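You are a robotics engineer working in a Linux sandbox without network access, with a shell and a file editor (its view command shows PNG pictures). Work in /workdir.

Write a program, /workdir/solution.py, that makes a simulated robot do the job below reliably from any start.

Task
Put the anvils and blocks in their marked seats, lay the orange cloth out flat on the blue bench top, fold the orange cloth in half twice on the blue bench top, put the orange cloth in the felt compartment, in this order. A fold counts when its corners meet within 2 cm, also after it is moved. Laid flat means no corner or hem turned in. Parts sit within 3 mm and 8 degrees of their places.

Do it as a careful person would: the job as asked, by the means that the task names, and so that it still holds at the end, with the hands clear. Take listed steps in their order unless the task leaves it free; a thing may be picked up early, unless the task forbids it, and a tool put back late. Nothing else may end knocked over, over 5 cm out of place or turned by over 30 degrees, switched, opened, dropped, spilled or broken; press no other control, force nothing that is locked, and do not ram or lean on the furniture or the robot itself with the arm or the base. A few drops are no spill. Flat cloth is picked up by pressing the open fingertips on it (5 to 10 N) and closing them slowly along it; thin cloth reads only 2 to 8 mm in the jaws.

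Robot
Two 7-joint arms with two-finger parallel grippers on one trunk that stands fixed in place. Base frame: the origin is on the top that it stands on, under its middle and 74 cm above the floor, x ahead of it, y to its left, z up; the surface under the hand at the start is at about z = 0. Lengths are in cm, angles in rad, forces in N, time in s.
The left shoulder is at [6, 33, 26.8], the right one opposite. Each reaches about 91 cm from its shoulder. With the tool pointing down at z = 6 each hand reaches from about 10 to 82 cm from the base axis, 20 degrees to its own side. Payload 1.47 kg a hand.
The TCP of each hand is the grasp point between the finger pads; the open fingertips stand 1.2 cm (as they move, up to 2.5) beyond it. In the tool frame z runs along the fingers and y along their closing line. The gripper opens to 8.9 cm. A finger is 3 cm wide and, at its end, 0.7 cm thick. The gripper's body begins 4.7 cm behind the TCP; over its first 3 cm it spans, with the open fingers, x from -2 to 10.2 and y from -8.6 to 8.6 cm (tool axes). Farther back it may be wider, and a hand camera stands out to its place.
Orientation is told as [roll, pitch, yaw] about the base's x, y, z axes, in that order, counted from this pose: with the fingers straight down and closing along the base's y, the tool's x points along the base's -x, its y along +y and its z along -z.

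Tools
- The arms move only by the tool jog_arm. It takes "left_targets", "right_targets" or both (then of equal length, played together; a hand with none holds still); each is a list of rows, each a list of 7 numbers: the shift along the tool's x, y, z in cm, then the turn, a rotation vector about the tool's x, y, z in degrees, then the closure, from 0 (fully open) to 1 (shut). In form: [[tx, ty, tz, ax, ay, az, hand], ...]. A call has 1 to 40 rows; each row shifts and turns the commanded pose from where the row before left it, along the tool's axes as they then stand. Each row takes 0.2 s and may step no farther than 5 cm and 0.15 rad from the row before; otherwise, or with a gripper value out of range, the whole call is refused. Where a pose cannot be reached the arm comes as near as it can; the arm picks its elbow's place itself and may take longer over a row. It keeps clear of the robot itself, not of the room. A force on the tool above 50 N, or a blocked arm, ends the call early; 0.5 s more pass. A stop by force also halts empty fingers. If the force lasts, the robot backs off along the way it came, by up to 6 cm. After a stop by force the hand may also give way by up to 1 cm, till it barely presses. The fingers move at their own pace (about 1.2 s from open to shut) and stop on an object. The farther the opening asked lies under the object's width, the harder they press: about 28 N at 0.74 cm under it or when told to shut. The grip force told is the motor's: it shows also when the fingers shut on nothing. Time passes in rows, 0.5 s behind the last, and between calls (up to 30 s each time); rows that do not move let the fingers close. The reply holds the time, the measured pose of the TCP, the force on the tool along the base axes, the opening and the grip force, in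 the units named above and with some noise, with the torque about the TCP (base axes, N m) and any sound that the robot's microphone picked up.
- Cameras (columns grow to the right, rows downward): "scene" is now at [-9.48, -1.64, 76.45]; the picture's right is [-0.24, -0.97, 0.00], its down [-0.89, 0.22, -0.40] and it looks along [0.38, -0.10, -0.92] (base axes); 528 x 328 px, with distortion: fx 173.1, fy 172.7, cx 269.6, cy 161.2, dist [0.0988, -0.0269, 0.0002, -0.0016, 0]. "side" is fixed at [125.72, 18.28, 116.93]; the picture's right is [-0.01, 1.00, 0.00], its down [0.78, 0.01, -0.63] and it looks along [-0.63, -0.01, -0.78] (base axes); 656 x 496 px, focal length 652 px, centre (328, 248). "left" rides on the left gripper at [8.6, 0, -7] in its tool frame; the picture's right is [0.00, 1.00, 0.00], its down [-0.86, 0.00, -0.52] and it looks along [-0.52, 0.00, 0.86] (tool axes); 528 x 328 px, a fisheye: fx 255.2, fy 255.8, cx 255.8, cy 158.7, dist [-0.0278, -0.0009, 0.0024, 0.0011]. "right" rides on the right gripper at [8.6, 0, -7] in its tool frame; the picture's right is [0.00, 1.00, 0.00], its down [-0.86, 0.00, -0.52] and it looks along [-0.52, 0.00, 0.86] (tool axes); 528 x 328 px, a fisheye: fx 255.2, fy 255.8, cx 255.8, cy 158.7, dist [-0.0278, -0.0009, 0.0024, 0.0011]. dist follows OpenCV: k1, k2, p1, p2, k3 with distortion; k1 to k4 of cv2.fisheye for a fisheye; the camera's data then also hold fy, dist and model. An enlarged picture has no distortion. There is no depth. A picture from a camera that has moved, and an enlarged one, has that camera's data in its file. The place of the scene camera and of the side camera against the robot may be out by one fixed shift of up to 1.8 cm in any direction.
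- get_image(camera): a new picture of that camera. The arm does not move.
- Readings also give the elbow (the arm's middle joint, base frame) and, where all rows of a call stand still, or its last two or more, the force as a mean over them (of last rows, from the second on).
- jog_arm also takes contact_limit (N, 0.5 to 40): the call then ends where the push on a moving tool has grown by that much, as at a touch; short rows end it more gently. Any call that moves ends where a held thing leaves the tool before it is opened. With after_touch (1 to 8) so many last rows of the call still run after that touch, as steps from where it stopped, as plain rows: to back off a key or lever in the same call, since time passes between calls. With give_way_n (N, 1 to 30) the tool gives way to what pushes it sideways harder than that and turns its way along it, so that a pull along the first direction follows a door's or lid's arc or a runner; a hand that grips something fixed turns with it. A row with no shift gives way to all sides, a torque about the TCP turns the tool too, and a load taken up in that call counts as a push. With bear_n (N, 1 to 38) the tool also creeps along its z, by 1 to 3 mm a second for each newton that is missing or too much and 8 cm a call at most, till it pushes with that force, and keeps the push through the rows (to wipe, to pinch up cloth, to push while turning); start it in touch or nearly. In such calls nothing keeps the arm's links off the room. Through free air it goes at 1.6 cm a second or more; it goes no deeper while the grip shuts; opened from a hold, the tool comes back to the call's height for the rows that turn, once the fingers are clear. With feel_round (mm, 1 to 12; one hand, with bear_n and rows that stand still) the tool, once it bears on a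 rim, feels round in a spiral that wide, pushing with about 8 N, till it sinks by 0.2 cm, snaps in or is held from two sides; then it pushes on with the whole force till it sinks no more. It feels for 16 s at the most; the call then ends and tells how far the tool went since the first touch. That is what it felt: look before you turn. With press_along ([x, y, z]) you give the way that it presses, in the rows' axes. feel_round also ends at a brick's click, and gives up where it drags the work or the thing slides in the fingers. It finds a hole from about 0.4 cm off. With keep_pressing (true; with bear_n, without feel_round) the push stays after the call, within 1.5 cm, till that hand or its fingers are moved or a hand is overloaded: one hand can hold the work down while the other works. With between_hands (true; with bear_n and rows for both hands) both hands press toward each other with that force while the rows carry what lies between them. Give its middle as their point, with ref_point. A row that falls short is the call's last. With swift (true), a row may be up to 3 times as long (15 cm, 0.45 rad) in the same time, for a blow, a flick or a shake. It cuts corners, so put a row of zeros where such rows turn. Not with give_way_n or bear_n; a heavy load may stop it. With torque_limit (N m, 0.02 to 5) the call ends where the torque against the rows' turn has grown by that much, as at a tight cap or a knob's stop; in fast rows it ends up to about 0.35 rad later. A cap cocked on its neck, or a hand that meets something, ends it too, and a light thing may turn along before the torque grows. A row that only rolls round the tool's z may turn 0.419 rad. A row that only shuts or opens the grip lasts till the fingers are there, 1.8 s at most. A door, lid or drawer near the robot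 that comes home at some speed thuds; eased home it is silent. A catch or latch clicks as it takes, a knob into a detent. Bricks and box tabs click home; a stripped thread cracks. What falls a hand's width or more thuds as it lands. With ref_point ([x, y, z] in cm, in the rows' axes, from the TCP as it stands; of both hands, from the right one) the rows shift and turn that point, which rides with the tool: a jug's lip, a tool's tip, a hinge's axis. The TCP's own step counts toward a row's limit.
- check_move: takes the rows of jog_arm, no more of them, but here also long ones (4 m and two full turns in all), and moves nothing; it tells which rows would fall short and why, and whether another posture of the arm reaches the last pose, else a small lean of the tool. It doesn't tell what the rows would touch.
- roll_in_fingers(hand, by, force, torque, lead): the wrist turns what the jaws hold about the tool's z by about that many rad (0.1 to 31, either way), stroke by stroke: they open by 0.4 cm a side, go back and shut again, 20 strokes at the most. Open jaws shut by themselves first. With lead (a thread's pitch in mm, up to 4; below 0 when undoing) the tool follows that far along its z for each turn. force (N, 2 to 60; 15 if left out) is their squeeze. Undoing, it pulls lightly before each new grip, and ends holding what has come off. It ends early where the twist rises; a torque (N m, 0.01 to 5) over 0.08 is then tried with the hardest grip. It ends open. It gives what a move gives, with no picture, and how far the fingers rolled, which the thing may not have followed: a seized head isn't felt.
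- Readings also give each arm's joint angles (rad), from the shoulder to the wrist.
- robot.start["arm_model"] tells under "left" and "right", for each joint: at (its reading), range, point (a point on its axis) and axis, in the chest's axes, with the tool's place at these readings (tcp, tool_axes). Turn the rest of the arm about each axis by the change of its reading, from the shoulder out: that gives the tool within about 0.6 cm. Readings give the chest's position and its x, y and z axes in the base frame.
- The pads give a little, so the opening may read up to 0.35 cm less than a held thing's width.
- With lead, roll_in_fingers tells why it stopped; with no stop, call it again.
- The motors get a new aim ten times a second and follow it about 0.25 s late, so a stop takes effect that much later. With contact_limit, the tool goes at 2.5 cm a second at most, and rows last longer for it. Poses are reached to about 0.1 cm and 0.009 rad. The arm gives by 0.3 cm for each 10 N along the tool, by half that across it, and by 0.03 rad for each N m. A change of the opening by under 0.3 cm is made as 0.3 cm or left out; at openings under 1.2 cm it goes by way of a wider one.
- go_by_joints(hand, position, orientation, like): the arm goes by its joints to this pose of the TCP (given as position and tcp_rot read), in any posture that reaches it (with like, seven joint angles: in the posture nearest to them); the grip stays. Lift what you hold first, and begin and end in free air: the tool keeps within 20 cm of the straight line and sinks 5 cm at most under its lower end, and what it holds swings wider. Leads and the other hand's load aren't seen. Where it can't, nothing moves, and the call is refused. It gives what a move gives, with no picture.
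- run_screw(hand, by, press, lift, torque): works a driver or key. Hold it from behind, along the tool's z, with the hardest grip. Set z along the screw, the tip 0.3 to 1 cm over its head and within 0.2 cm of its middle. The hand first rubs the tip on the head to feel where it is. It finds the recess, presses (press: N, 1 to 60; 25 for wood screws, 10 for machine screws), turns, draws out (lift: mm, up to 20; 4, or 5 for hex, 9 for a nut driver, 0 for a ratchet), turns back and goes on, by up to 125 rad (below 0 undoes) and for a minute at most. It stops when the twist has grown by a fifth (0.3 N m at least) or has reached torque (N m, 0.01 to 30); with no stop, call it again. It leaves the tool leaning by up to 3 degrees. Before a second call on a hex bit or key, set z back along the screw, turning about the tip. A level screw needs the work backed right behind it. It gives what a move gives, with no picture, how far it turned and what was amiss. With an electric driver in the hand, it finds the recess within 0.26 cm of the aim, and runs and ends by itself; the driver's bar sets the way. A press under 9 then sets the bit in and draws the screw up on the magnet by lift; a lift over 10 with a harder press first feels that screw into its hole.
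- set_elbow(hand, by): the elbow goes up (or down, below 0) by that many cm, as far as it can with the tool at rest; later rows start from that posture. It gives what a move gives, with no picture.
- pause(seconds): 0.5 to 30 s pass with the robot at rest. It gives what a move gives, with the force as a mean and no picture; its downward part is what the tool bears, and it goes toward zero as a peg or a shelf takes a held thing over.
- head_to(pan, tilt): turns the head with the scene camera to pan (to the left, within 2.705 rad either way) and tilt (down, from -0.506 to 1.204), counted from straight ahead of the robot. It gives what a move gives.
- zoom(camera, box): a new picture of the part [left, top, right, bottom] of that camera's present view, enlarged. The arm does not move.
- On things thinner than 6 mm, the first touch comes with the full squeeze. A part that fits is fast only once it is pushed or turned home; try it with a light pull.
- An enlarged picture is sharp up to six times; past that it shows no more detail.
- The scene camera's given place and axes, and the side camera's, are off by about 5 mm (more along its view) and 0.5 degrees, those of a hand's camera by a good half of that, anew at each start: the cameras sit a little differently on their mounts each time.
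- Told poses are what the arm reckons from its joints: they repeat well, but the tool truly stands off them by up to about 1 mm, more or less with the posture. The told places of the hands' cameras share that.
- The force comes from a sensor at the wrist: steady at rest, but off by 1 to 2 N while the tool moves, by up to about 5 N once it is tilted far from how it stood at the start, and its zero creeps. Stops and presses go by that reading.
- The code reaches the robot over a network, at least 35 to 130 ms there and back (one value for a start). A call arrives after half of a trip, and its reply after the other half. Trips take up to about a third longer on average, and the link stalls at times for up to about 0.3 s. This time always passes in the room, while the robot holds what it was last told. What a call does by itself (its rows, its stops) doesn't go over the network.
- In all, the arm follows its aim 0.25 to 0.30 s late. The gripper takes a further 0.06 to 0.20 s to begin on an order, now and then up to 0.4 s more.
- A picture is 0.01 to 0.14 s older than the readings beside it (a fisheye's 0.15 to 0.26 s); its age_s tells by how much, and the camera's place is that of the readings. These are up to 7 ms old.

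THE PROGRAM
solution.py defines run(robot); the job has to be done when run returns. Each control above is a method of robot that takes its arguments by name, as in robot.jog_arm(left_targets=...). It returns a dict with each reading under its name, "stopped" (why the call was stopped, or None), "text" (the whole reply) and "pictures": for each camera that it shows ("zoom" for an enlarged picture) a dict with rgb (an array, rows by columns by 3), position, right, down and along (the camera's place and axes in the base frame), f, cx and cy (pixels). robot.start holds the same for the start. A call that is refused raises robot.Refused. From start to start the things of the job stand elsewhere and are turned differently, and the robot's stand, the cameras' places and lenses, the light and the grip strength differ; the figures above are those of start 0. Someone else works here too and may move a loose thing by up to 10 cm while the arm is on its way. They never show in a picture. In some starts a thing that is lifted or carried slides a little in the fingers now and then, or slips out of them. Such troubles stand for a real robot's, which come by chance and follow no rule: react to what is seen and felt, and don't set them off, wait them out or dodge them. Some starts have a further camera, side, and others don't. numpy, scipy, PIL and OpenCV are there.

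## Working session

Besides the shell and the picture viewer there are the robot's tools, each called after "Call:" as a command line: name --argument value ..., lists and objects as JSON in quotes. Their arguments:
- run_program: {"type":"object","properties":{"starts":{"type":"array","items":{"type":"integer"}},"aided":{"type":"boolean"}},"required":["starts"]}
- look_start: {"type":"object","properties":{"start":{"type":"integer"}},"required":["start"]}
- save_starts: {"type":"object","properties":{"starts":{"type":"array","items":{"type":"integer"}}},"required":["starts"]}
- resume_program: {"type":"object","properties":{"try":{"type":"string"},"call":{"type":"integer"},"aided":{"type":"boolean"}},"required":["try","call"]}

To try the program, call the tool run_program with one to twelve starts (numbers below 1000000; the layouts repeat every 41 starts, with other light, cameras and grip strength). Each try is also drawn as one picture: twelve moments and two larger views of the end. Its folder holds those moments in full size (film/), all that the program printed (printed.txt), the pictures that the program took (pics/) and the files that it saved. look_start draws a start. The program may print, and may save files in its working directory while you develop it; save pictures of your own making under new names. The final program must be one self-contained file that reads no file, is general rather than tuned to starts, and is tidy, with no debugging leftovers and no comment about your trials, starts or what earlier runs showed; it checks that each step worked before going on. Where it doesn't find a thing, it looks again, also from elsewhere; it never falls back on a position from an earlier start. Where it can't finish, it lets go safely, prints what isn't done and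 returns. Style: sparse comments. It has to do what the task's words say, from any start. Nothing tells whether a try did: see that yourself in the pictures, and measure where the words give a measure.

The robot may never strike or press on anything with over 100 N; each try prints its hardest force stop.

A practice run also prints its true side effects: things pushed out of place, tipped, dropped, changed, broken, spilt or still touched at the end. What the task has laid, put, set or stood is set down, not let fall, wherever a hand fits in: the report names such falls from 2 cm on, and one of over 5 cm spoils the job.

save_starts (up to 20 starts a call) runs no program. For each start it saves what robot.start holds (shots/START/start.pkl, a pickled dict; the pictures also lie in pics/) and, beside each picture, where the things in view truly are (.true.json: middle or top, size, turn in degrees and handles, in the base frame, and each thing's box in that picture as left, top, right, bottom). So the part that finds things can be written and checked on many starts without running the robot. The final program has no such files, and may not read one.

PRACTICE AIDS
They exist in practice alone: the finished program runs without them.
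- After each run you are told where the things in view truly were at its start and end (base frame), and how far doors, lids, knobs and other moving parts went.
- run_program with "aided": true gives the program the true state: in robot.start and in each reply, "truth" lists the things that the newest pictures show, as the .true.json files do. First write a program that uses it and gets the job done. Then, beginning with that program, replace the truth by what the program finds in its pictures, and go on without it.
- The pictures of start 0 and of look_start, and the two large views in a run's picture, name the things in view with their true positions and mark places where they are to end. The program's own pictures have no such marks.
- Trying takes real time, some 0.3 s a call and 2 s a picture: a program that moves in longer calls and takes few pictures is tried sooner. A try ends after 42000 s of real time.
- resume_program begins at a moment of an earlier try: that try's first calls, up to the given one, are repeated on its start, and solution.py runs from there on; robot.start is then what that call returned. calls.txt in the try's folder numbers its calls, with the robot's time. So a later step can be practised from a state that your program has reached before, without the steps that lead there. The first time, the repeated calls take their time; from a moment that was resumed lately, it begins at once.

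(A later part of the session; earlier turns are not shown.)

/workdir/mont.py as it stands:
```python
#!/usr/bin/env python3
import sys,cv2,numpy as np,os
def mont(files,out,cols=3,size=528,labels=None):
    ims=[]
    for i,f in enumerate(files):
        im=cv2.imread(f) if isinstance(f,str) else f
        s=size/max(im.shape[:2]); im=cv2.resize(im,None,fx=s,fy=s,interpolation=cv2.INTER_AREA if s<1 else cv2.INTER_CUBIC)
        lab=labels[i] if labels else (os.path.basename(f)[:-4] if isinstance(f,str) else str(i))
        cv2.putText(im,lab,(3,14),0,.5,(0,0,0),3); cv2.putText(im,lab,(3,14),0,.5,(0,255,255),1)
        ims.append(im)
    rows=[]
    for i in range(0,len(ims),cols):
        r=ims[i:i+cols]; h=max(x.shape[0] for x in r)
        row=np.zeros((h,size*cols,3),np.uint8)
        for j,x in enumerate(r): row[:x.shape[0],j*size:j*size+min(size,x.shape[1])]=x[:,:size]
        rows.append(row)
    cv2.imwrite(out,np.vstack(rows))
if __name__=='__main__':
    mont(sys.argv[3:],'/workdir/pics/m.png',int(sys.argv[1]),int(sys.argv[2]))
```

```bash
cd /workdir; cat src/shapes.py | sed -n 1,168p; cat src/vision.py | sed -n 1,80p
```

```text
class Solid:
    """A box, or a cylinder along its z, given by its half sizes."""

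    def __init__(self, half, pose, round_=False):
        self.half, self.round = np.array(half, float), round_
        self.pose = pose if isinstance(pose, Pose) else Pose(pose)

    def placed(self, pose):
        return Solid(self.half, pose @ self.pose, self.round)

    def distance(self, points):
        q = (points - self.pose.p) @ self.pose.R
        if self.round:
            d = np.stack([norm(q[..., :2]), np.abs(q[..., 2])], -1) - self.half[1:]
        else:
            d = np.abs(q) - self.half
        return norm(np.maximum(d, 0)) + np.minimum(d.max(-1), 0)

    def hit(self, origin, rays, grow=0.0):
        """The multiple of each ray at which it enters, or infinity."""
        o, d, half = (origin - self.pose.p) @ self.pose.R, rays @ self.pose.R + 1e-12, self.half + grow
        near, far = (-np.sign(d) * half - o) / d, (np.sign(d) * half - o) / d
        near, far = near.max(-1), far.min(-1)
        if self.round:
            a, b = (d[..., :2] ** 2).sum(-1), d[..., :2] @ o[:2]
            square = b * b - a * (o[:2] @ o[:2] - half[0] ** 2)
            root = np.sqrt(np.maximum(square, 0))
            near, far = np.maximum(near, (-b - root) / a), np.minimum(far, (-b + root) / a)
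        return np.where((near < far) & (far > 0), near, np.inf)


def hidden(solids, eye, points, grow=-0.03):
    out = np.zeros(points.shape[:-1], bool)
    for solid in solids:
        out |= solid.hit(eye, points - eye, grow) < 1
    return out


def line_edge(a, b, face1=UP, face2=UP, spacing=0.25):
    """Edge samples, each with its point, tangent and the normals of the faces that meet there."""
    a, b = np.array(a, float), np.array(b, float)
    n = max(1, round(norm(b - a) / spacing))
    return np.array([[a + (b - a) * (i + 0.5) / n, unit(b - a), unit(face1), unit(face2)] for i in range(n)])


def ring_edge(middle, radius, cap, side=True):
    n = round(2 * np.pi * radius / 0.25)
    spokes = [level(a) for a in np.arange(n) * 2 * np.pi / n]
    return np.array([[middle + r * radius, np.cross(UP, r), UP * cap, r if side else UP * cap] for r in spokes])


def frame_edge(middle, half_x, half_y, spacing=0.25):
    corners = np.array(middle) + np.array([[-1, -1, 0], [1, -1, 0], [1, 1, 0], [-1, 1, 0]]) * [half_x, half_y, 0]
    return np.vstack([line_edge(corners[i - 1], corners[i], spacing=spacing) for i in range(4)])


def prism_edge(profile, half_x):
    """Edges of an anticlockwise (y, z) profile drawn out along x."""
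    points = np.array([[0, y, z] for y, z in profile], float)
    x = np.array([1.0, 0, 0])
    faces = np.cross(np.roll(points, -1, 0) - points, x)
    edges = []
    for i, p in enumerate(points):
        edges.append(line_edge(p - x * half_x, p + x * half_x, faces[i - 1], faces[i]))
        edges += [line_edge(points[i - 1] + s * half_x, p + s * half_x, faces[i - 1], s) for s in (x, -x)]
    return np.vstack(edges)


def cylinder(radius, low, high):
    return Solid([radius, radius, (high - low) / 2], UP * (high + low) / 2, True)


def tilts(spacing, limit=180):
    """Rotations that tip z over by up to limit degrees, evenly spread."""
    out = []
    for tilt in np.radians(np.arange(0, limit + 1, spacing)):
        n = max(1, round(360 * np.sin(tilt) / spacing))
        out += [turn(level(a) * tilt) for a in np.arange(n) * 2 * np.pi / n]
    return out


def spins(count, span=np.pi):
    return [turn(UP * a) for a in np.arange(count) * span / count]


class Shape:
    def __init__(self, solids, edges=()):
        self.solids = solids
        rims = [ring_edge(s.pose.p + UP * cap * (s.half[2] - 0.04), s.half[0] - 0.04, cap)
                for s in solids if s.round for cap in (1, -1)]
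        self.edges = np.vstack([*edges, *rims])
        self.points = self.edges[:, 0]
        self.foot = min(s.pose.p[2] - s.half[2] for s in solids)

    def placed(self, pose):
        return [s.placed(pose) for s in self.solids]

    def outline(self, eye):
        """Points and tangents of the edges that show from eye, all in the shape's own frame."""
        facing = np.einsum("nij,nj->ni", self.edges[:, 2:], unit(eye - self.points)).max(1) > 0.02
        points, tangents = [self.points[facing]], [self.edges[facing, 1]]
        for s in self.solids:
            if s.round and norm(eye[:2]) > 0.25 * norm(eye):
                along = np.outer(np.arange(0.2 - s.half[2], s.half[2] - 0.1, 0.22), UP)
                for sign in (1, -1):
                    flank = level(heading(eye) + sign * np.arccos(min(1, s.half[0] / norm(eye[:2]))))
                    points.append(s.pose.p + flank * s.half[0] + along)
                    tangents.append(np.tile(UP, (len(along), 1)))
        points, tangents = np.vstack(points), np.vstack(tangents)
        shown = ~hidden(self.solids, eye, points, -0.07)
        return points[shown], tangents[shown]


FLAT_ANVIL = Shape([cylinder(2.0, 0.25, 1.75), cylinder(0.9, -1.75, 0.29)])
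VEE_BODY = Shape([cylinder(1.7, -0.1, 1.1), cylinder(0.9, -2.1, -0.06)])
VEE_ANVIL = Shape(VEE_BODY.solids + [Solid([1.15, 0.22, 0.55], [0, y, 1.55]) for y in (0.93, -0.93)],
                  [prism_edge([(0, 1.1), (1.15, 1.1), (1.15, 2.1), (0.9, 2.1)], 1.15),
                   prism_edge([(0, 1.1), (-0.9, 2.1), (-1.15, 2.1), (-1.15, 1.1)], 1.15)])
BLOCK = Shape([Solid([1.6, 2.2, 0.9], [0, 0, 0])],
              [prism_edge([(-2.17, -0.87), (2.17, -0.87), (2.17, 0.88), (-2.17, 0.88)], 1.57)])
SHAPES = {"flat anvil": FLAT_ANVIL, "vee anvil": VEE_ANVIL, "steel block": BLOCK, "brass block": BLOCK}

# The case's frame: origin on the bench under its middle, x along the labels as they read, y toward the felt.
CASE_TOP = 4.2
FELT = np.array([0.0, 2.8, 1.8])
FELT_HALF = np.array([10.2, 10.0])
SEATS = {"flat anvil": [-8.0, -10.4, 3.95], "vee anvil": [-2.6, -10.4, 4.3],
         "steel block": [2.8, -10.15, 4.4], "brass block": [8.0, -10.15, 4.4]}
LABELS = np.array([[seat[0], -13.06, CASE_TOP] for seat in SEATS.values()])
BOARD = Solid([13, 18, 0.6], [0, -3.4, 0.6])
STANDS = [Solid([1.6, 1.6, 1.1], [x, -18.15, 2.3]) for x in (-3.5, 9.5)]
CASE = Shape([BOARD, *STANDS, Solid([11, 3.2, 1.5], [0, -10.4, 2.7]), Solid([11, 0.4, 1.5], [0, 13.2, 2.7]),
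              Solid([*FELT_HALF, 0.3], FELT - UP * 0.3), *[Solid([0.4, 10.4, 1.5], [x, 3.2, 2.7]) for x in (-10.6, 10.6)],
              *[Solid([1.35, 1.35, 0.25], [x, y, 1.45]) for x in (-10.4, 10.4) for y in (-13, 13)]],
             [*[frame_edge(label, 1.81, 0.47) for label in LABELS], frame_edge(UP * CASE_TOP, 10.96, 13.56, 1.0),
              frame_edge([0, 2.85, CASE_TOP], 10.32, 10.08, 0.7), frame_edge([0, -3.4, 1.2], 12.96, 17.97, 1.5)])
SEAT_ROW = Shape(CASE.solids, [*[frame_edge(label, 1.81, 0.47) for label in LABELS],
                               frame_edge([0, -10.4, CASE_TOP], 10.96, 3.16, 0.6),
                               *[frame_edge(at_height(seat, CASE_TOP), 1.78, 2.39) if SHAPES[name] is BLOCK else
                                 ring_edge(at_height(seat, CASE_TOP), 1.075, 1, False) for name, seat in SEATS.items()]])

ROBOT_FEET = [Solid([radius, radius, 13], [x, y, 13], True) for x, y, radius in ((0, 0, 7.5), (6, 33, 7), (6, -33, 7))]


def gripper_solids(width):
    """The fingers, their links and the hand's body, in the tool frame."""
    tip, solids = tip_reach(width), []
    for side in (1, -1):
        solids += [Solid([1.55, 0.36, 1.0], [0, side * (width / 2 + 0.36), tip - 1.0]),
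                   Solid([1.55, 0.6, 2.3], [0, side * (width / 2 + 0.6), tip - 3.9]),
                   Solid([1.7, 1.7, 2.0], [0, side * (width / 2 + 2.2), tip - 6.3])]
    return solids + [Solid([3.8, 5.5, 5.0], [0, 0, -12.5]), Solid([4.5, 4.5, 8.0], [0, 0, -22], True)]


def gripper_points(width):
    """Points on the skin of the hand and of its camera, in the tool frame."""
    grid = np.stack(np.meshgrid(*[np.linspace(-1, 1, 5)] * 3), -1).reshape(-1, 3)
    grid = grid[np.abs(grid).max(1) == 1]
    camera = [Solid([2.0, 2.5, 2.4], [8.4, 0, -7.8]), Solid([3.0, 2.5, 1.5], [6.0, 0, -11.0])]
    return np.vstack([s.pose(grid * s.half) for s in gripper_solids(width) + camera])


def gap(solids, points):
    """The least distance of the points from the solids and from the bench top."""
    low = points[points[:, 2] < max(9, points[:, 2].min() + 0.1)]
    return min([low[:, 2].min()] + [s.distance(low).min() for s in solids])


SURE, LIKELY = 0.62, 0.45


def sample(image, pixels):
    pixels = np.asarray(pixels, np.float32)
    flat = pixels.reshape(-1, pixels.shape[-2], 2)
    values = cv2.remap(image, flat[..., 0], flat[..., 1], cv2.INTER_LINEAR, borderMode=cv2.BORDER_REPLICATE)
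    return values.reshape(pixels.shape[:-1] + image.shape[2:])


def pixel_grid(size):
    return np.stack(np.meshgrid(np.arange(size[0]), np.arange(size[1])), -1).astype(float)


def blur(image, sigma):
    return cv2.GaussianBlur(image.astype(np.float32), (0, 0), sigma)


def colours(rgb):
    """Hue in degrees, saturation and brightness."""
    return np.moveaxis(cv2.cvtColor(blur(rgb, 0.8) / 255, cv2.COLOR_RGB2HSV), -1, 0)


def blobs(mask):
    contours = cv2.findContours(mask.astype(np.uint8), cv2.RETR_EXTERNAL, cv2.CHAIN_APPROX_NONE)[0]
    return [c[:, 0].astype(float) for c in sorted(contours, key=cv2.contourArea, reverse=True) if len(c) > 7]


def area(points):
    return cv2.contourArea(np.float32(points[:, :2]))


def box_round(points):
    """Middle, long and short side, and direction of the long side of the least rectangle round level points."""
    middle, sides, angle = cv2.minAreaRect(np.float32(points[:, :2]))
    return at_height(middle, 0), max(sides), min(sides), level(np.radians(angle + (90 if sides[1] > sides[0] else 0)))


def in_sight(view, points, margin=2):
    return view.inside(view.project(points), margin) & ~hidden(view.fingers, view.pose.p, points, 0.25)


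def match_edges(view, points, tangents, reach):
    """Search across each model edge for the picture's edge: found or not, where, and the edge's normal."""
    pixels = view.project(points)
    along = unit(view.project(points + 0.01 * tangents) - pixels)
    normals = along[:, ::-1] * [1, -1]
    scale = view.f[0] / norm(points.mean(0) - view.pose.p)
    if view.tone is None:
        view.tone = np.sqrt(blur(view.rgb, 0.7) + 8)
    span = max(2.0, reach * scale)
    steps = np.arange(-np.ceil(span) - 1.5, np.ceil(span) + 2, 0.5)
    probes = pixels[:, None] + steps[:, None] * normals[:, None]
    profile = sum(sample(view.tone, probes + along[:, None] * s * scale) for s in (-0.1, -0.05, 0, 0.05, 0.1)) / 5
    slope, steps = norm(profile[:, 2:] - profile[:, :-2]), steps[2:-2]
    left, mid, right = slope[:, :-2], slope[:, 1:-1], slope[:, 2:]
    merit = (mid >= left) * (mid > right) * (mid > 0.13) * np.sqrt(mid) * np.exp(-(steps / span) ** 2)
    best = np.arange(len(points)), merit.argmax(1)
    offset = steps[best[1]] + 0.25 * (right - left)[best] / np.maximum((2 * mid - left - right)[best], 1e-6)
    return merit[best] > 0, pixels + offset[:, None] * normals, normals / scale


def edge_pairs(view, shape, pose, reach, screens=()):
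    """Model points with the pixels and normals (cm per pixel) that they match, and how many should show."""
    points, tangents = shape.outline(pose.inv()(view.pose.p))
    world = pose(points)
    shown = in_sight(view, world, 4) & ~hidden(screens, view.pose.p, world, -0.1)
    if shown.sum() < 4:
        return np.zeros((0, 3)), np.zeros((0, 2)), np.zeros((0, 2)), 0
    found, pixels, normals = match_edges(view, world[shown], tangents[shown] @ pose.R.T, reach)
    return points[shown][found], pixels[found], normals[found], shown.sum()


def fit_pose(views, shape, pose, screens=(), reaches=(0.3, 0.3, 0.2, 0.2, 0.12, 0.12, 0.1), freedom=np.eye(6), slack=None):
    """Align a shape's edges with the views by the shifts and turns in freedom; also gives the share that agrees.

    Each view may be off sideways by about its slack in cm."""
    slack = [0.07 * (len(views) > 1)] * len(views) if slack is None else slack
```

```bash
cd /workdir; cat mock.py; echo -----; cat dev.py; echo -----; cat t11.py; echo ----; cat t12.py; echo ----; cat seq.py; echo ---; cat looks.py; ls runs | tail -30; grep -n "def " src/vision.py
```

```text
"""dry run of the cloth code: kinematics only, scripted outlines"""
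import os,pickle,sys
os.makedirs('/tmp/mock',exist_ok=True); os.chdir('/tmp/mock')
exec(compile(open('/workdir/solution.py').read(),'/workdir/solution.py','exec'))
CASEP=Pose([27.635,-1.495,0],turn(UP*np.pi/4))
SCRIPT=[[(30,-8),(45,-6),(48,8),(34,8)],[(24,-9),(39,10),(33,29),(19,12)],[(17,-5),(47.5,-5),(47.5,25.5),(17,25.5)],[(15.5,-9),(46,-9),(46,6),(15.5,6)],[(24.5,-7),(35,3.3),(24.5,14),(14,3.3)],[(-7.5,-4.5),(7.5,-4.5),(7.5,10.5),(-7.5,10.5)]]
if len(sys.argv)>2: SCRIPT[2]=[(17,-19),(47.5,-19),(47.5,11.5),(17,11.5)]
class Mock:
    class Refused(Exception): pass
    def __init__(s):
        s.start=pickle.load(open('/workdir/shots/%s/start.pkl'%(sys.argv[1] if len(sys.argv)>1 else 0),'rb')); s.s=dict(s.start); s.stage=0; s.closed=False; s.r=Rig(s)
    def jog_arm(s,left_targets=None,right_targets=None,**o):
        for h,rows in (('left',left_targets),('right',right_targets)):
            if rows is None: continue
            assert 1<=len(rows)<=40
            s.r.state=s.s; P=s.r.pose(h)
            for r in rows:
                assert norm(np.array(r[:3]))<=5 and norm(np.radians(r[3:6]))<=(.15 if norm(np.array(r[:5]))>1e-6 else .419) and 0<=r[6]<=1,r
                P=P@Pose(r[:3],turn(np.radians(r[3:6])))
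                w=s.r.wrist_turn(h,P)
            s.s[h+'_position']=P.p.tolist(); s.s[h+'_tcp_rot']=Rotation.from_matrix(P.R@TOOL_DOWN).as_euler('xyz').tolist()
            s.s[h+'_width']=max([.2,.2,.2,.4,.8,.8][min(s.stage,5)],(1-r[6])*8.9); s.s[h+'_joint angles']=[0]*6+[w*SIDE[h]]
            s.low=min(getattr(s,'low',9),min((1-r[6])*8.9 for r in rows)); s.s[h+'_ft_force']=[0,0,max(0,(tip_reach(s.s[h+'_width'])-P.p[2]+.1)/.03)]
            n=len(rows)
        c=min(s.s['left_width'],s.s['right_width'])<1
        if s.closed and not c: s.stage+=1
        if s.stage>5: raise OutOfTime()
        s.closed=c; s.s['time']+=n*.2+.7
        s.s.update(stopped=None,text=''); return dict(s.s)
    def check_move(s,**k): return dict(text='every row is in reach')
    def get_image(s,camera):
        s.r.state=s.s; P=s.r.pose(camera); p=dict(s.start['pictures'][camera])
        R=P.R@np.array([[0,1,0],[-.856,0,-.517],[-.517,0,.856]]).T
        p.update(position=P(CAMERA_AT),right=R[:,0],down=R[:,1],along=R[:,2]); return dict(pictures={camera:p})
    def zoom(s,camera,box):
        p=s.get_image(camera)['pictures'][camera]; k=528/(box[2]-box[0])*.9
        p.update(model=None,f=p['f']*k,fy=p['f']*k,cx=(p['cx']-(box[0]+box[2])/2)*k+264,cy=(p['cy']-(box[1]+box[3])/2)*k+264,rgb=np.full((528,528,3),(90,120,170),np.uint8))
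        q=View(p).project(CASEP([(u,v,0) for u,v in SCRIPT[min(s.stage,5)]]))
        cv2.fillPoly(p['rgb'],[np.clip(q,-5e3,5e3).astype(np.int32)],(220,130,30)); return dict(pictures=dict(zoom=p))
def fake_site(self,rig):
    self.rig=rig; self.case=CASEP; self.views=[]; b=self.bench=Bench.__new__(Bench); b.plan=Plan(CASEP.p,85,.5)
    q=CASEP.inv()(b.plan.points); b.map=clearance((abs(q[...,0]-15.1)<60)&(abs(q[...,1]-9.1)<35.5),.5)
Site.__init__=fake_site
Seating.__init__=lambda *a:None; Seating.run=lambda *a:None
peek=lambda *a:None
run(Mock())
print(*[l[:900 if 'CRASH' in l else 150] for l in open('log.txt') if ' jog:' not in l and 'peek' not in l and 'ed: {' not in l][-45:],sep='')
-----
import pickle,glob,sys,time,numpy as np
np.set_printoptions(precision=3,suppress=True,linewidth=200)
from mont import mont
def load_src(g,*names):
    for n in names: exec(compile(open(f'/workdir/src/{n}.py').read(),f'/workdir/src/{n}.py','exec'),g)
def data(s,run='006'):
    d=pickle.load(open(f'/workdir/runs/{run}_start{s}/data.pkl','rb'))
    d['T']={t['name']:t for t in d['truth']}
    return d
S=[0,1,2,3,4,7,9,11,12,13,15,22]
DEVSRC='''
def mkview(l,mount=Pose()):
    return View(l['pic'],mount,[x.placed(Pose(*l['tool'])) for x in gripper_solids(l.get('width',8.9))])
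def draw(view,items,up=1,crop=None):
    im=cv2.resize(view.rgb[...,::-1],None,fx=up,fy=up,interpolation=cv2.INTER_CUBIC)
    for shape,pose in items:
        p=view.project(pose(shape.outline(pose.inv()(view.pose.p))[0])) if hasattr(shape,'outline') else view.project(pose(shape))
        for q in (p+.5)*up-.5:
            if np.all(np.abs(q)<1e4): cv2.circle(im,tuple(np.round(q*8).astype(int).tolist()),6,(0,0,255),-1,cv2.LINE_AA,3)
    if crop is not None:
        c=view.project(crop[0])*up; r=crop[1]*view.f[0]/norm(crop[0]-view.pose.p)*up
        im=cv2.getRectSubPix(im,(int(2*r),int(2*r)),tuple(map(float,c)))
    return im
'''
DEVSRC+='''
def unplain(x):
    if isinstance(x,dict):
        if x.get('kind')=='pose': return Pose(x['p'],x['R'])
        if x.get('kind')=='view':
            v=View.__new__(View); v.rgb=x['rgb']; v.tone=None; v.told=unplain(x['told']); v.pose=unplain(x['pose']); v.f=x['f']; v.centre=x['centre']; v.lens=x['lens']
            v.size=np.array(v.rgb.shape[1::-1]); v.fingers=[Solid(h,unplain(p),r) for h,p,r in x['fingers']]; return v
        return {k:unplain(v) for k,v in x.items()}
    if isinstance(x,list): return [unplain(v) for v in x]
    return x
def kept(run,s,n):
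    f=glob.glob(f'/workdir/runs/{run:03d}_start{s}/d{n:03d}_*.pkl' if isinstance(n,int) else f'/workdir/runs/{run:03d}_start{s}/d*_{n}.pkl')
    return unplain(pickle.load(open(f[0],'rb'))) if isinstance(n,int) else [unplain(pickle.load(open(g,'rb'))) for g in sorted(f)]
'''
-----
"""collect outlines from looks"""
from dev import *
load_src(globals(),'base','shapes','vision','survey','parts','cloth'); exec(DEVSRC)
class FS:
    def __init__(s,case):
        s.case=case; s.bench=s
    def depth(s,p):
        q=s.case.inv()(p); return np.where((abs(q[...,0]-15)<110)&(abs(q[...,1]-9)<90),1,-99)
def looks(runs):
    for r in runs:
        for f in sorted(glob.glob(f'/workdir/runs/{r:03d}_start*/d*_look.pkl')):
            d=unplain(pickle.load(open(f,'rb'))); v=d['view']; z=d.get('z',.2)
            T=[t for t in d['truth'] or [] if t['name']=='orange cloth']
            b=blobs(cloth_mask(v,FS(d['case'])))
            if not T or not b: continue
            o=Outline(v,b[0],z)
            if o.area<100 or v.inside(v.project(o.points),4).mean()<.995: continue
            o.true=np.array(T[0]['own_corners']); o.seen=v.on_level(v.project(o.true),z)*[1,1,0]; o.name=f.split('runs/')[1].replace('_start','.').replace('/d','#')[:-9]; o.case=d['case']; o.open=T[0].get('lies_open')
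            yield o
def straight(o,m,sense,tol=0.7):
    p=o.at(m+sense*np.arange(4,140))
    for n in range(12,136,2):
        q=p[:n]-p[0]
        if np.abs(np.cross(q,unit(q[-1]))[:,2]).max()>tol: break
    return norm(p[n-2]-o.at(m))
def rimtone(o,m,depths,lo=4,hi=24):
    idx=np.r_[m-hi:m-lo,m+lo:m+hi]; p=o.at(idx); n=np.cross(UP,unit(o.at(idx+2)-o.at(idx-2)))
    P=p[None]+n[None]*np.array(depths)[:,None,None]+UP*o.z
    return np.log(blur(sample(o.view.rgb,o.view.project(P)).mean(-1),0.01)+5)
if __name__=='__main__':
    X=[];Y=[];N=[]
    for o in looks([8,10]):
        for m in o.marks:
            t=ndimage.uniform_filter1d(rimtone(o,m,[-3,-2.7,-.7,-.5,.3,.5,1.2,1.5]),5,1)
            halo=(t[0]+t[1]-t[2]-t[3])/2; rim=np.abs(t[4]+t[5]-t[6]-t[7])/2
            s=sorted([straight(o,m,1),straight(o,m,-1)])
            X.append([o.angle(m,0,5),o.angle(m,2,12),o.angle(m,3,20),o.angle(m,8,36),o.shading(m),halo.mean(),max(halo[:20].mean(),halo[20:].mean()),rim.mean(),*s]); Y.append(norm(o.seen-o.at(m)).min()); N.append(o.name)
    X=np.array(X);Y=np.array(Y); pickle.dump((X,Y,N),open('/tmp/marks.pkl','wb'))
    for nm,sel in (('true',Y<1),('near',(Y>=1)&(Y<3)),('far',Y>=3),('far90',(Y>=3)&(abs(X[:,2]-1.57)<.35))):
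        print(nm,sel.sum()); print(np.round(np.percentile(X[sel],[10,30,50,70,90],0),3))
----
import pickle,numpy as np
from scipy.optimize import minimize
np.set_printoptions(precision=2,suppress=True,linewidth=200)
X,Y,N=pickle.load(open('/tmp/marks.pkl','rb')); N=np.array(N); y=(Y<1.3)*1.
F=dict(tip=np.maximum(X[:,0]-1.85,0),a12=abs(X[:,1]-1.57),a20=abs(X[:,2]-1.57),a36=abs(X[:,3]-1.57),b12=np.maximum(X[:,1]-1.57,0),b20=np.maximum(X[:,2]-1.57,0),sh=X[:,4],halo=X[:,5],hmax=X[:,6],rim=X[:,7],s0=np.log(X[:,8]),s1=np.log(X[:,9]))
def ev(s):
    top=[(s[N==n].max(),Y[N==n][s[N==n].argmax()]) for n in np.unique(N)]; top=np.array(top)
    return np.mean(top[:,1]<1.3).round(3),np.mean(top[:,1]<3).round(3)
print('old',ev(1/(1+((X[:,2]-np.pi/2)/.45)**2+((X[:,0]-1.65)/.35)**2+(X[:,4]/.12)**2)))
for names in (list(F),['tip','a12','sh'],['tip','a12','halo'],['tip','b12','halo','s0'],['tip','b12','a12','hmax','s0','sh'],['tip','b12','hmax','s0'],['tip','b12','s0','sh']):
    A=np.c_[np.ones(len(y)),np.array([F[k] for k in names]).T]
    r=minimize(lambda w:np.mean(np.logaddexp(0,A@w)-y*(A@w)),np.zeros(A.shape[1]))
    p=1/(1+np.exp(-A@r.x))
    print(names,r.x,round(r.fun,3),ev(p),[(int((p>t).sum()),y[p>t].mean().round(2)) for t in (.5,.7,.85)])
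----
"""seq.py run : one line per start with the cloth actions and the share lying open after each"""
import sys,glob,re
for f in sorted(glob.glob(f'runs/{int(sys.argv[1]):03d}_start*/log.txt'),key=lambda f:int(re.search(r'start(\d+)',f)[1])):
    o=[]
    for l in open(f):
        t=l.split('] ',1)[1]
        if t.startswith('look'):
            m=re.search(r'#(\d+) (\d+)',t); o.append(f'{int(m[2])//10}')
        elif t.startswith('draw out'): o.append('D')
        elif t.startswith('spread'): o.append('S')
        elif t.startswith('ACT'): o.append(t.split()[1])
        elif t.startswith('TROUBLE'): o.append('!'+''.join(w[0] for w in t.split()[2:]))
        elif t.startswith(('FOLDED','STOWED')): o.append(t[0]+'='+t.split()[-1].strip(')'))
        elif 'out of reach' in t: o.append('short')
        elif t.startswith('CRASH') and 'OutOfTime' not in t: o.append('CRASH')
    print(re.search(r'start(\d+)',f)[1]+':',' '.join(o))
---
"""looks.py run size start... : rectified look pictures per start with true corners"""
from dev import *
load_src(globals(),'base','shapes','vision','survey'); exec(DEVSRC)
run,size=int(sys.argv[1]),int(sys.argv[2]); rows=[]
N=1600//size
for a in sys.argv[3:]:
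    s,lo=map(int,(a+":0").split(":")[:2])
    row=[]
    for f in sorted(glob.glob(f"runs/{run:03d}_start{s}/d*_look.pkl"))[lo:lo+N]:
        d=unplain(pickle.load(open(f,'rb'))); v=d['view']; case=d['case']
        T=[t for t in d['truth'] or [] if t['name']=='orange cloth']
        o=d['outline']; c=case.inv()((o.max(0)+o.min(0))/2) if o is not None else FELT
        half=21 if o is not None and norm(o.max(0)-o.min(0))>33 else 14
        g=(pixel_grid([size,size])/size*2-1)*half
        P=case(np.dstack([c[0]+g[...,0],c[1]-g[...,1],0*g[...,0]+c[2]]))
        im=np.ascontiguousarray(sample(v.rgb,v.project(P))[...,::-1])
        for t in T:
            for i,q in enumerate(case.inv()(t['own_corners'])):
                x,y=int(((q[0]-c[0])/half+1)*size/2),int(((c[1]-q[1])/half+1)*size/2)
                cv2.circle(im,(x,y),2,(255,255,255),-1); cv2.putText(im,str(i),(x+3,y-3),0,.35,(255,255,255),1)
        cv2.putText(im,f'{s}#{int(f.split("/")[-1][1:4])} {c[0]:.0f},{c[1]:.0f} h{half}',(2,12),0,.4,(0,255,255),1)
        row.append(im)
    rows.append(row)
n=max(map(len,rows))
cv2.imwrite('pics/m.png',np.vstack([np.hstack(r+[np.zeros((size,size,3),np.uint8)]*(n-len(r))) for r in rows]))
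008_start11
008_start2
008_start3
008_start4
008_start5
008_start6
008_start7
008_start8
008_start9
009_start0
009_start1
009_start3
009_start4
009_start5
009_start6
010_start0
010_start10
010_start12
010_start14
010_start16
010_start2
010_start3
010_start4
010_start5
010_start6
010_start7
010_start9
011_start7
012_start7
013_start7
6:def sample(image, pixels):
13:def pixel_grid(size):
17:def blur(image, sigma):
21:def colours(rgb):
26:def blobs(mask):
31:def area(points):
35:def box_round(points):
41:def in_sight(view, points, margin=2):
45:def match_edges(view, points, tangents, reach):
65:def edge_pairs(view, shape, pose, reach, screens=()):
76:def fit_pose(views, shape, pose, screens=(), reaches=(0.3, 0.3, 0.2, 0.2, 0.12, 0.12, 0.1), freedom=np.eye(6), slack=None):
108:def find_felt(view):
118:def find_labels(view):
131:def rough_case(view):
150:def calibrate(views, case, case_doubt=3.0):
152:    def unpack(x):
155:    def misses(x):
163:    def solve(x, tolerance):
```

```bash
cd /workdir; python seq.py 10; python looks.py 10 200 3 5 6 7 9 10; grep -h "lies_open\|look" runs/010_start7/log.txt | head -3 | cut -c1-400; python - <<'E'
import json
d=json.load(open('/workdir/shots/7/pics/000_scene.true.json'))
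for t in (d if isinstance(d,list) else d.get('things',d)):
    if 'cloth' in t['name']: print(t)
E
```

```text
0: !vadnsitf 18 D 31 D 31 S 31 D !cdnsitf 18 D 34 S 35 S 40 S 40 S short
2: !sbdnsitf !sbdnsitf 21 S 29 S 64 S 74 S !cdnsitf 32 S 41 S 72 S short
3: !fdngrtsb !sbdnsitf 21 D 51 D 48 S 66 S 61 S 56 S 54 S 44 S short
4: !sbdnsitf !fdngrtbb !infwtgtbb !infwtgtbb !infwtgtbb !infwtgtbb !infwtgtbb !infwtgtbb !infwtgtbb !infwtgtbb 25 D 34 D 32 S 24 S !fdnctc 24 S short
5: 22 D 39 S 49 S 90 S 89 S 93 S 94 S 94 S 95 S 94 S 94 49 F=4.18 !fdnctc 45 S 44 S short
6: 21 D 39 D 49 S 53 S 54 S 50 S 45 D !cdnsitf 9 17 D 20 D 32 D 35 D 41 D short
7: 23 D 65 S 85 S 92 48 F=4.84 33 33 F=21.0 !fdncoe 34 D 43 S 36 S 40 S 39 S 39 S 37 D short
9: 20 D 32 D 62 D 60 S 58 S 84 52 F=8.39 !fdncoe 53 S 44 S 78 S 88 S !fdngdttc 89 49 F=5.71 !fdncoe 50 S 46 S short
10: 20 D 36 S 35 S 27 D 33 D 32 S 47 S !fdngdttc 46 S !fdngdttc 47 S !fdngdttc 46 S !fdngdttc 46 S !fdngdttc 47 S !fdngdttc 47 S !fdngdttc 46 S !fdngdttc 47 S !fdngdttc 47 S !fdngdttc 46 S !fdngdttc 47 S !fdngdttc 47 S !fdngdttc 47 S !fdngdttc 46 S !fdngdttc 46 S !fdngdttc 46 S !fdngdttc 47 S !fdngdttc 46 S !fdngdttc 47 S !fdngdttc 47 S !fdngdttc 46 S !fdngdttc 47 S !fdngdttc 47 S !fdngdttc
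12: 22 D 46 S 48 S 40 S 35 D !fdngdttc 34 D !fdngdttc 34 D !fdngdttc 34 D !fdngdttc 34 D !fdngdttc 34 D !fdngdttc 34 D !fdngdttc 34 D !fdngdttc 34 D !fdngdttc 34 D !fdngdttc 34 D !fdngdttc 34 D !fdngdttc 34 D !fdngdttc 34 D !fdngdttc 34 D !fdngdttc 34 S 35 S 36 S 36 S short
14: 29 D 44 D !cdnsitf 25 D 28 D 41 S 37 S 47 S 45 S 45 S 44 S 43 S 42 D !fdngdttc 42 D !fdngdttc 42 D 37 S short
16: 25 D 30 D !cdnsitf 24 D 44 S 32 S 32 S 32 S 33 S 34 S 25 D !cdnsitf 25 D short
[30 119] look: #1 231.32 [18.82 17.69  9.51 10.88] 2.99 ([[38.1, -5.6, 0.7], [51.6, -8.1, 2.3], [46.0, -8.4, 5.8], [31.9, -19.7, 0.1]], 6.5, 0.26)
[67 520] look: #4 650.60 [30.59 11.45 29.2  28.4 ] 4.48 ([[29.6, 17.3, 0.1], [38.4, -3.6, 0.2], [13.8, 15.4, 0.1], [34.8, 34.9, 0.1]], 3.3, 0.67)
[97 806] look: #7 859.73 [24.62 30.72 30.35 29.92] 1.65 ([[46.2, -6.1, 0.2], [15.2, -2.1, 0.3], [17.2, 22.8, 0.1], [47.4, 24.8, 0.1]], 2.0, 0.88)
{'name': 'orange cloth', 'centre': [65.9, 21.5, 2.2], 'corners': [[64.1, 7.4, 0.1], [74.8, 19.4, 0.5], [68.8, 30.1, 1.2], [58.5, 21.8, 0.7]], 'top_z': 6.5, 'own_corners': [[58.5, 21.8, 0.7], [69.7, 29.6, 2.3], [66.0, 25.4, 5.8], [64.1, 7.4, 0.1]], 'lies_open': 0.26, 'box': [166, 76, 215, 105]}
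```

View /workdir/pics/m.png

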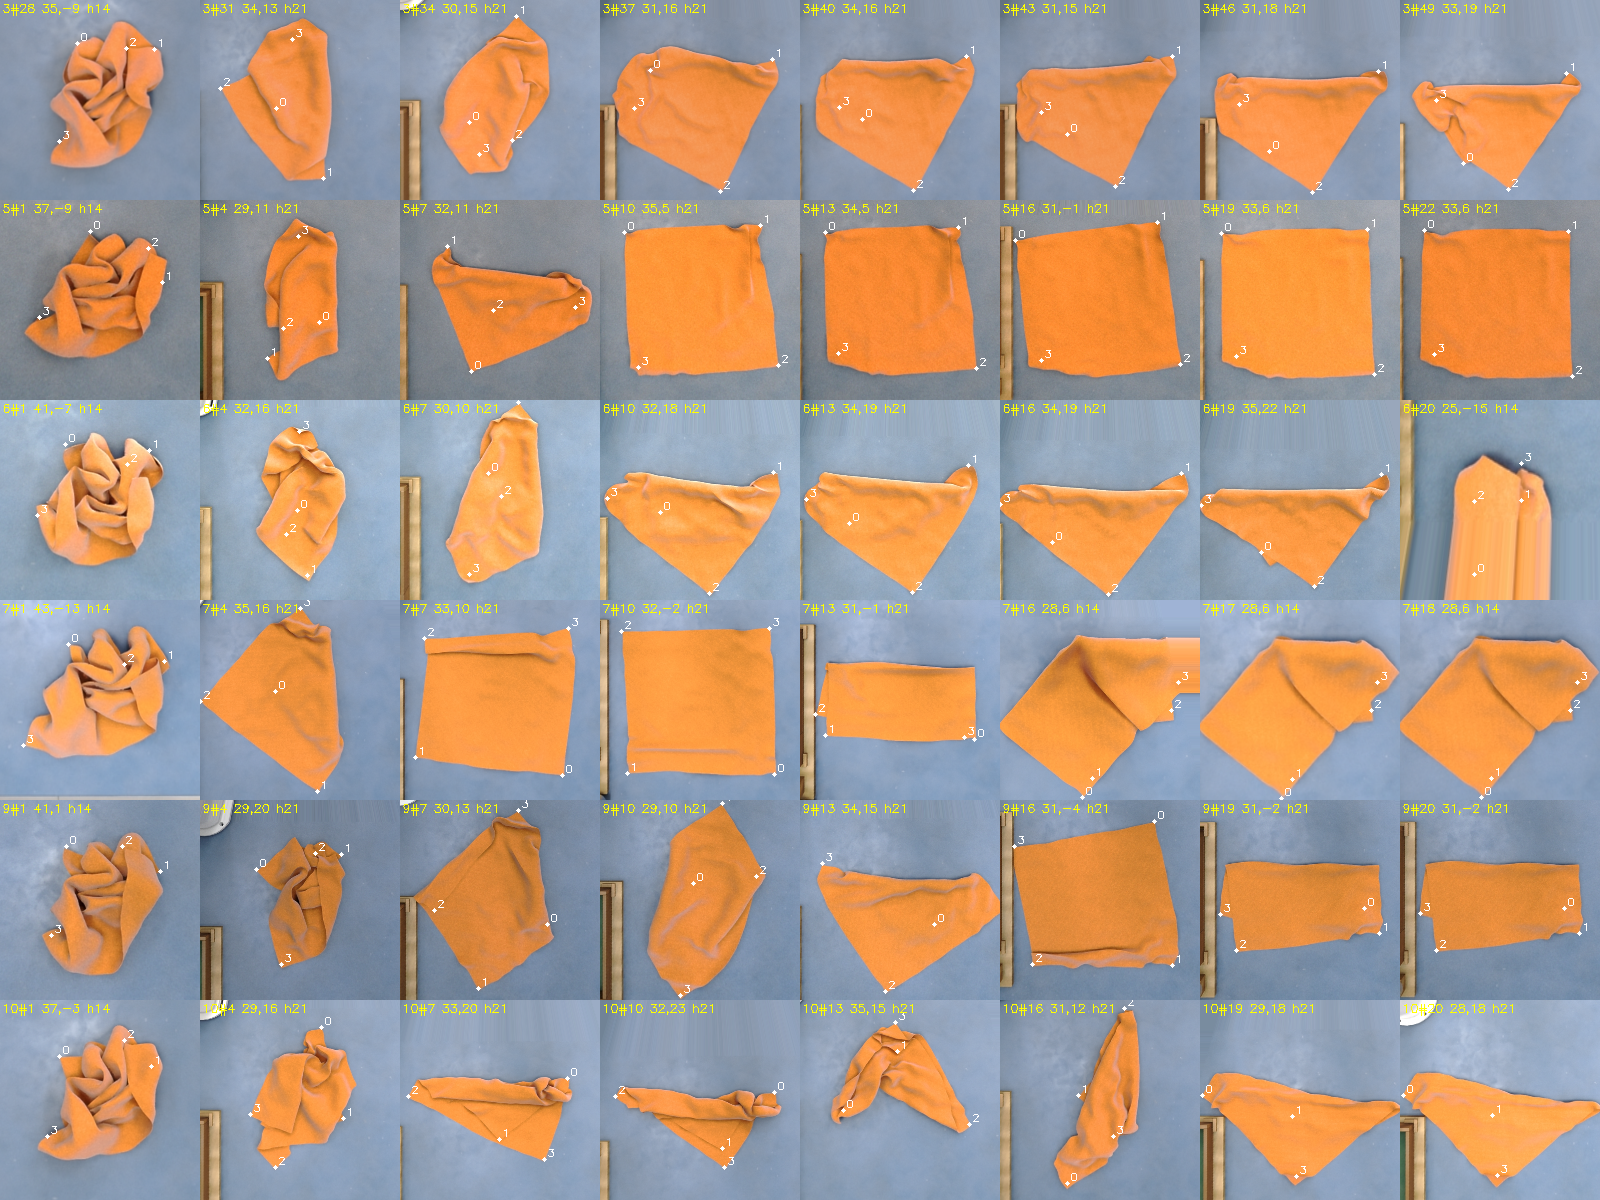

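```bash
cd /workdir; grep -v " jog:" runs/013_start7/log.txt | cut -c1-330 | head -40; cat tops.py
```

```text
[126 11] look: #1 923.54 [29.4  30.21 30.01 30.62] 0.63 ([[47.8, -18.1, 0.1], [16.9, -17.8, 0.1], [15.7, 12.0, 0.1], [46.7, 12.6, 0.1]], 1.4, 0.94)
[132 45] pressed: {'left': ([ 0. , -0.5,  2.1]), 'right': ([0. , 0.2, 3. ])} {'left': np.float64(-0.2), 'right': np.float64(0.1)}
[135 97] pinched: {'left': 0.21, 'right': 0.21}
[135 100] hand: #2 left ([[47.8, -14.6, 0.1], [17.0, -14.2, 0.1], [15.8, 12.0, 0.1], [46.8, 12.5, 0.1]], 2.5, 0.87)
[146 281] peek: #3 {'left': 0.21, 'right': 0.21} ([[48.6, 0.3, 2.1], [17.7, 0.6, 2.0], [17.1, -5.0, 0.1], [47.8, -5.2, 0.1]], 5.0, 0.49)
[146 284] corner: #4 left [48.13 -4.96  0.  ] 0.01 -0.69 ([[48.6, 0.3, 2.1], [17.7, 0.6, 2.0], [17.1, -5.0, 0.1], [47.8, -5.2, 0.1]], 5.0, 0.49)
[146 296] corner: #5 right [17.45 -4.81  0.  ] -0.15 0.71 ([[48.6, 0.3, 2.1], [17.7, 0.6, 2.0], [17.1, -5.0, 0.1], [47.8, -5.2, 0.1]], 5.0, 0.49)
[148 341] peek: #6 {'left': 0.21, 'right': 0.21} ([[48.0, -1.9, 0.6], [17.0, -1.3, 0.3], [16.4, -5.5, 0.1], [47.3, -5.8, 0.1]], 3.4, 0.5)
[150 375] landed: {'left': ([ 0.5, -0.6,  3.8]), 'right': ([ 0.5, -0.5,  4.1])} {'left': np.float64(0.0), 'right': np.float64(0.5)}
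[150 379] hand: #7 left ([[48.0, -2.3, 0.1], [17.3, -1.9, 0.2], [16.6, -5.6, 0.1], [47.5, -5.8, 0.1]], 2.0, 0.51)
[158 444] look: #8 486.67 [15.19 30.58 15.34 31.24] 0.81 ([[48.1, -5.3, 0.2], [17.1, -5.3, 0.2], [16.4, -6.2, 0.1], [47.5, -6.1, 0.1]], 1.3, 0.5)
[158 444] FOLDED: ('ERR', 1.11)
[158 446] peek: #9 ([[48.1, -5.3, 0.2], [17.1, -5.3, 0.2], [16.4, -6.2, 0.1], [47.5, -6.1, 0.1]], 1.3, 0.5)
[165 487] pressed: {'left': ([ 1.3, -0.3,  1.6]), 'right': ([ 0.8, -0.9,  2.8])} {'left': np.float64(-0.1), 'right': np.float64(0.2)}
[168 544] pinched: {'left': 0.17, 'right': 0.0}
[168 548] hand: #10 right ([[50.2, -5.4, 0.2], [18.9, -5.2, 0.2], [18.6, -6.0, 0.1], [49.5, -6.1, 0.1]], 2.1, 0.49)
[176 674] CRASH: Traceback (most recent call last): |   File "solution.py", line 1957, in run |     job.carry(hold, [hold.station + (top - hold.station) * ease([s, s, 0.1 + 1.1 * s, s, s, s]) for s in np.arange(1, 17) / 16]) |     ~~~~~~~~~^^^^^^^^^^^^^^^^^^^^^^^^^^^^^^^^^^^^^^^^^^^^^^^^^^^^^^^^^^^^^^^^^^^^^^^^^^^^^^^^^^^^^^^^^^
"""tops.py run cols size s:n,n ... : rectified look pictures with true corners"""
from dev import *
load_src(globals(),'base','shapes','vision','survey'); exec(DEVSRC)
run,cols,size=map(int,sys.argv[1:4]); ims=[]
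for a in sys.argv[4:]:
    s,ns=a.split(':')
    for n in ns.split(','):
        d=kept(run,s,int(n)); v=d['view']; case=d['case']; o=case.inv()(d['outline']); c=(o.max(0)+o.min(0))/2; half=(o.max(0)-o.min(0)).max()/2+1.5
        g=(pixel_grid([size,size])/size*2-1)*half
        im=np.ascontiguousarray(sample(v.rgb,v.project(case(np.dstack([c[0]+g[...,0],c[1]-g[...,1],0*g[...,0]+d['z']]))))[...,::-1])
        for t in [t for t in d['truth'] or [] if t['name']=='orange cloth']:
            for i,q in enumerate(case.inv()(v.on_level(v.project(t['own_corners']),d['z']))):
                x,y=int(((q[0]-c[0])/half+1)*size/2),int(((c[1]-q[1])/half+1)*size/2)
                cv2.circle(im,(x,y),2,(255,255,255),-1); cv2.putText(im,str(i),(x+3,y-3),0,.35,(255,255,255),1)
        cv2.putText(im,f'{s}#{n} w{2*half:.0f}',(size//3,12),0,.4,(0,255,255),1); ims.append(im)
ims+=[np.zeros_like(ims[0])]*(-len(ims)%cols)
cv2.imwrite('pics/m.png',np.vstack([np.hstack(ims[i:i+cols]) for i in range(0,len(ims),cols)]))
```

```bash
cd /workdir
python mont.py 6 260 $(for s in 0 1 2 3 4 5 6 8 9 10 11 12 13 14 15 16 17 18; do echo shots/$s/pics/000_scene.png; done); grep -n "" runs/013_start7/calls.txt | sed -n 40,75p | cut -c1-110
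```

```text
40:40 115.6 s zoom
41:41 119.9 s jog_arm
42:42 123.8 s jog_arm
43:43 123.9 s zoom
44:44 125.5 s jog_arm
45:45 125.7 s get_image
46:46 125.8 s zoom
47:47 131.6 s jog_arm
48:48 134.8 s jog_arm
49:49 135.0 s zoom
50:50 138.4 s jog_arm
51:51 142.1 s jog_arm
52:52 145.5 s jog_arm
53:53 145.6 s get_image
54:54 145.8 s zoom
55:55 145.9 s zoom
56:56 146.2 s get_image
57:57 146.3 s zoom
58:58 148.5 s jog_arm
59:59 148.6 s zoom
60:60 150.4 s jog_arm
61:61 150.5 s zoom
62:62 153.8 s jog_arm
63:63 157.6 s jog_arm
64:64 157.7 s zoom
65:65 157.9 s zoom
66:66 164.6 s jog_arm
67:67 167.9 s jog_arm
68:68 168.0 s zoom
69:69 172.2 s jog_arm
70:70 175.5 s jog_arm
```

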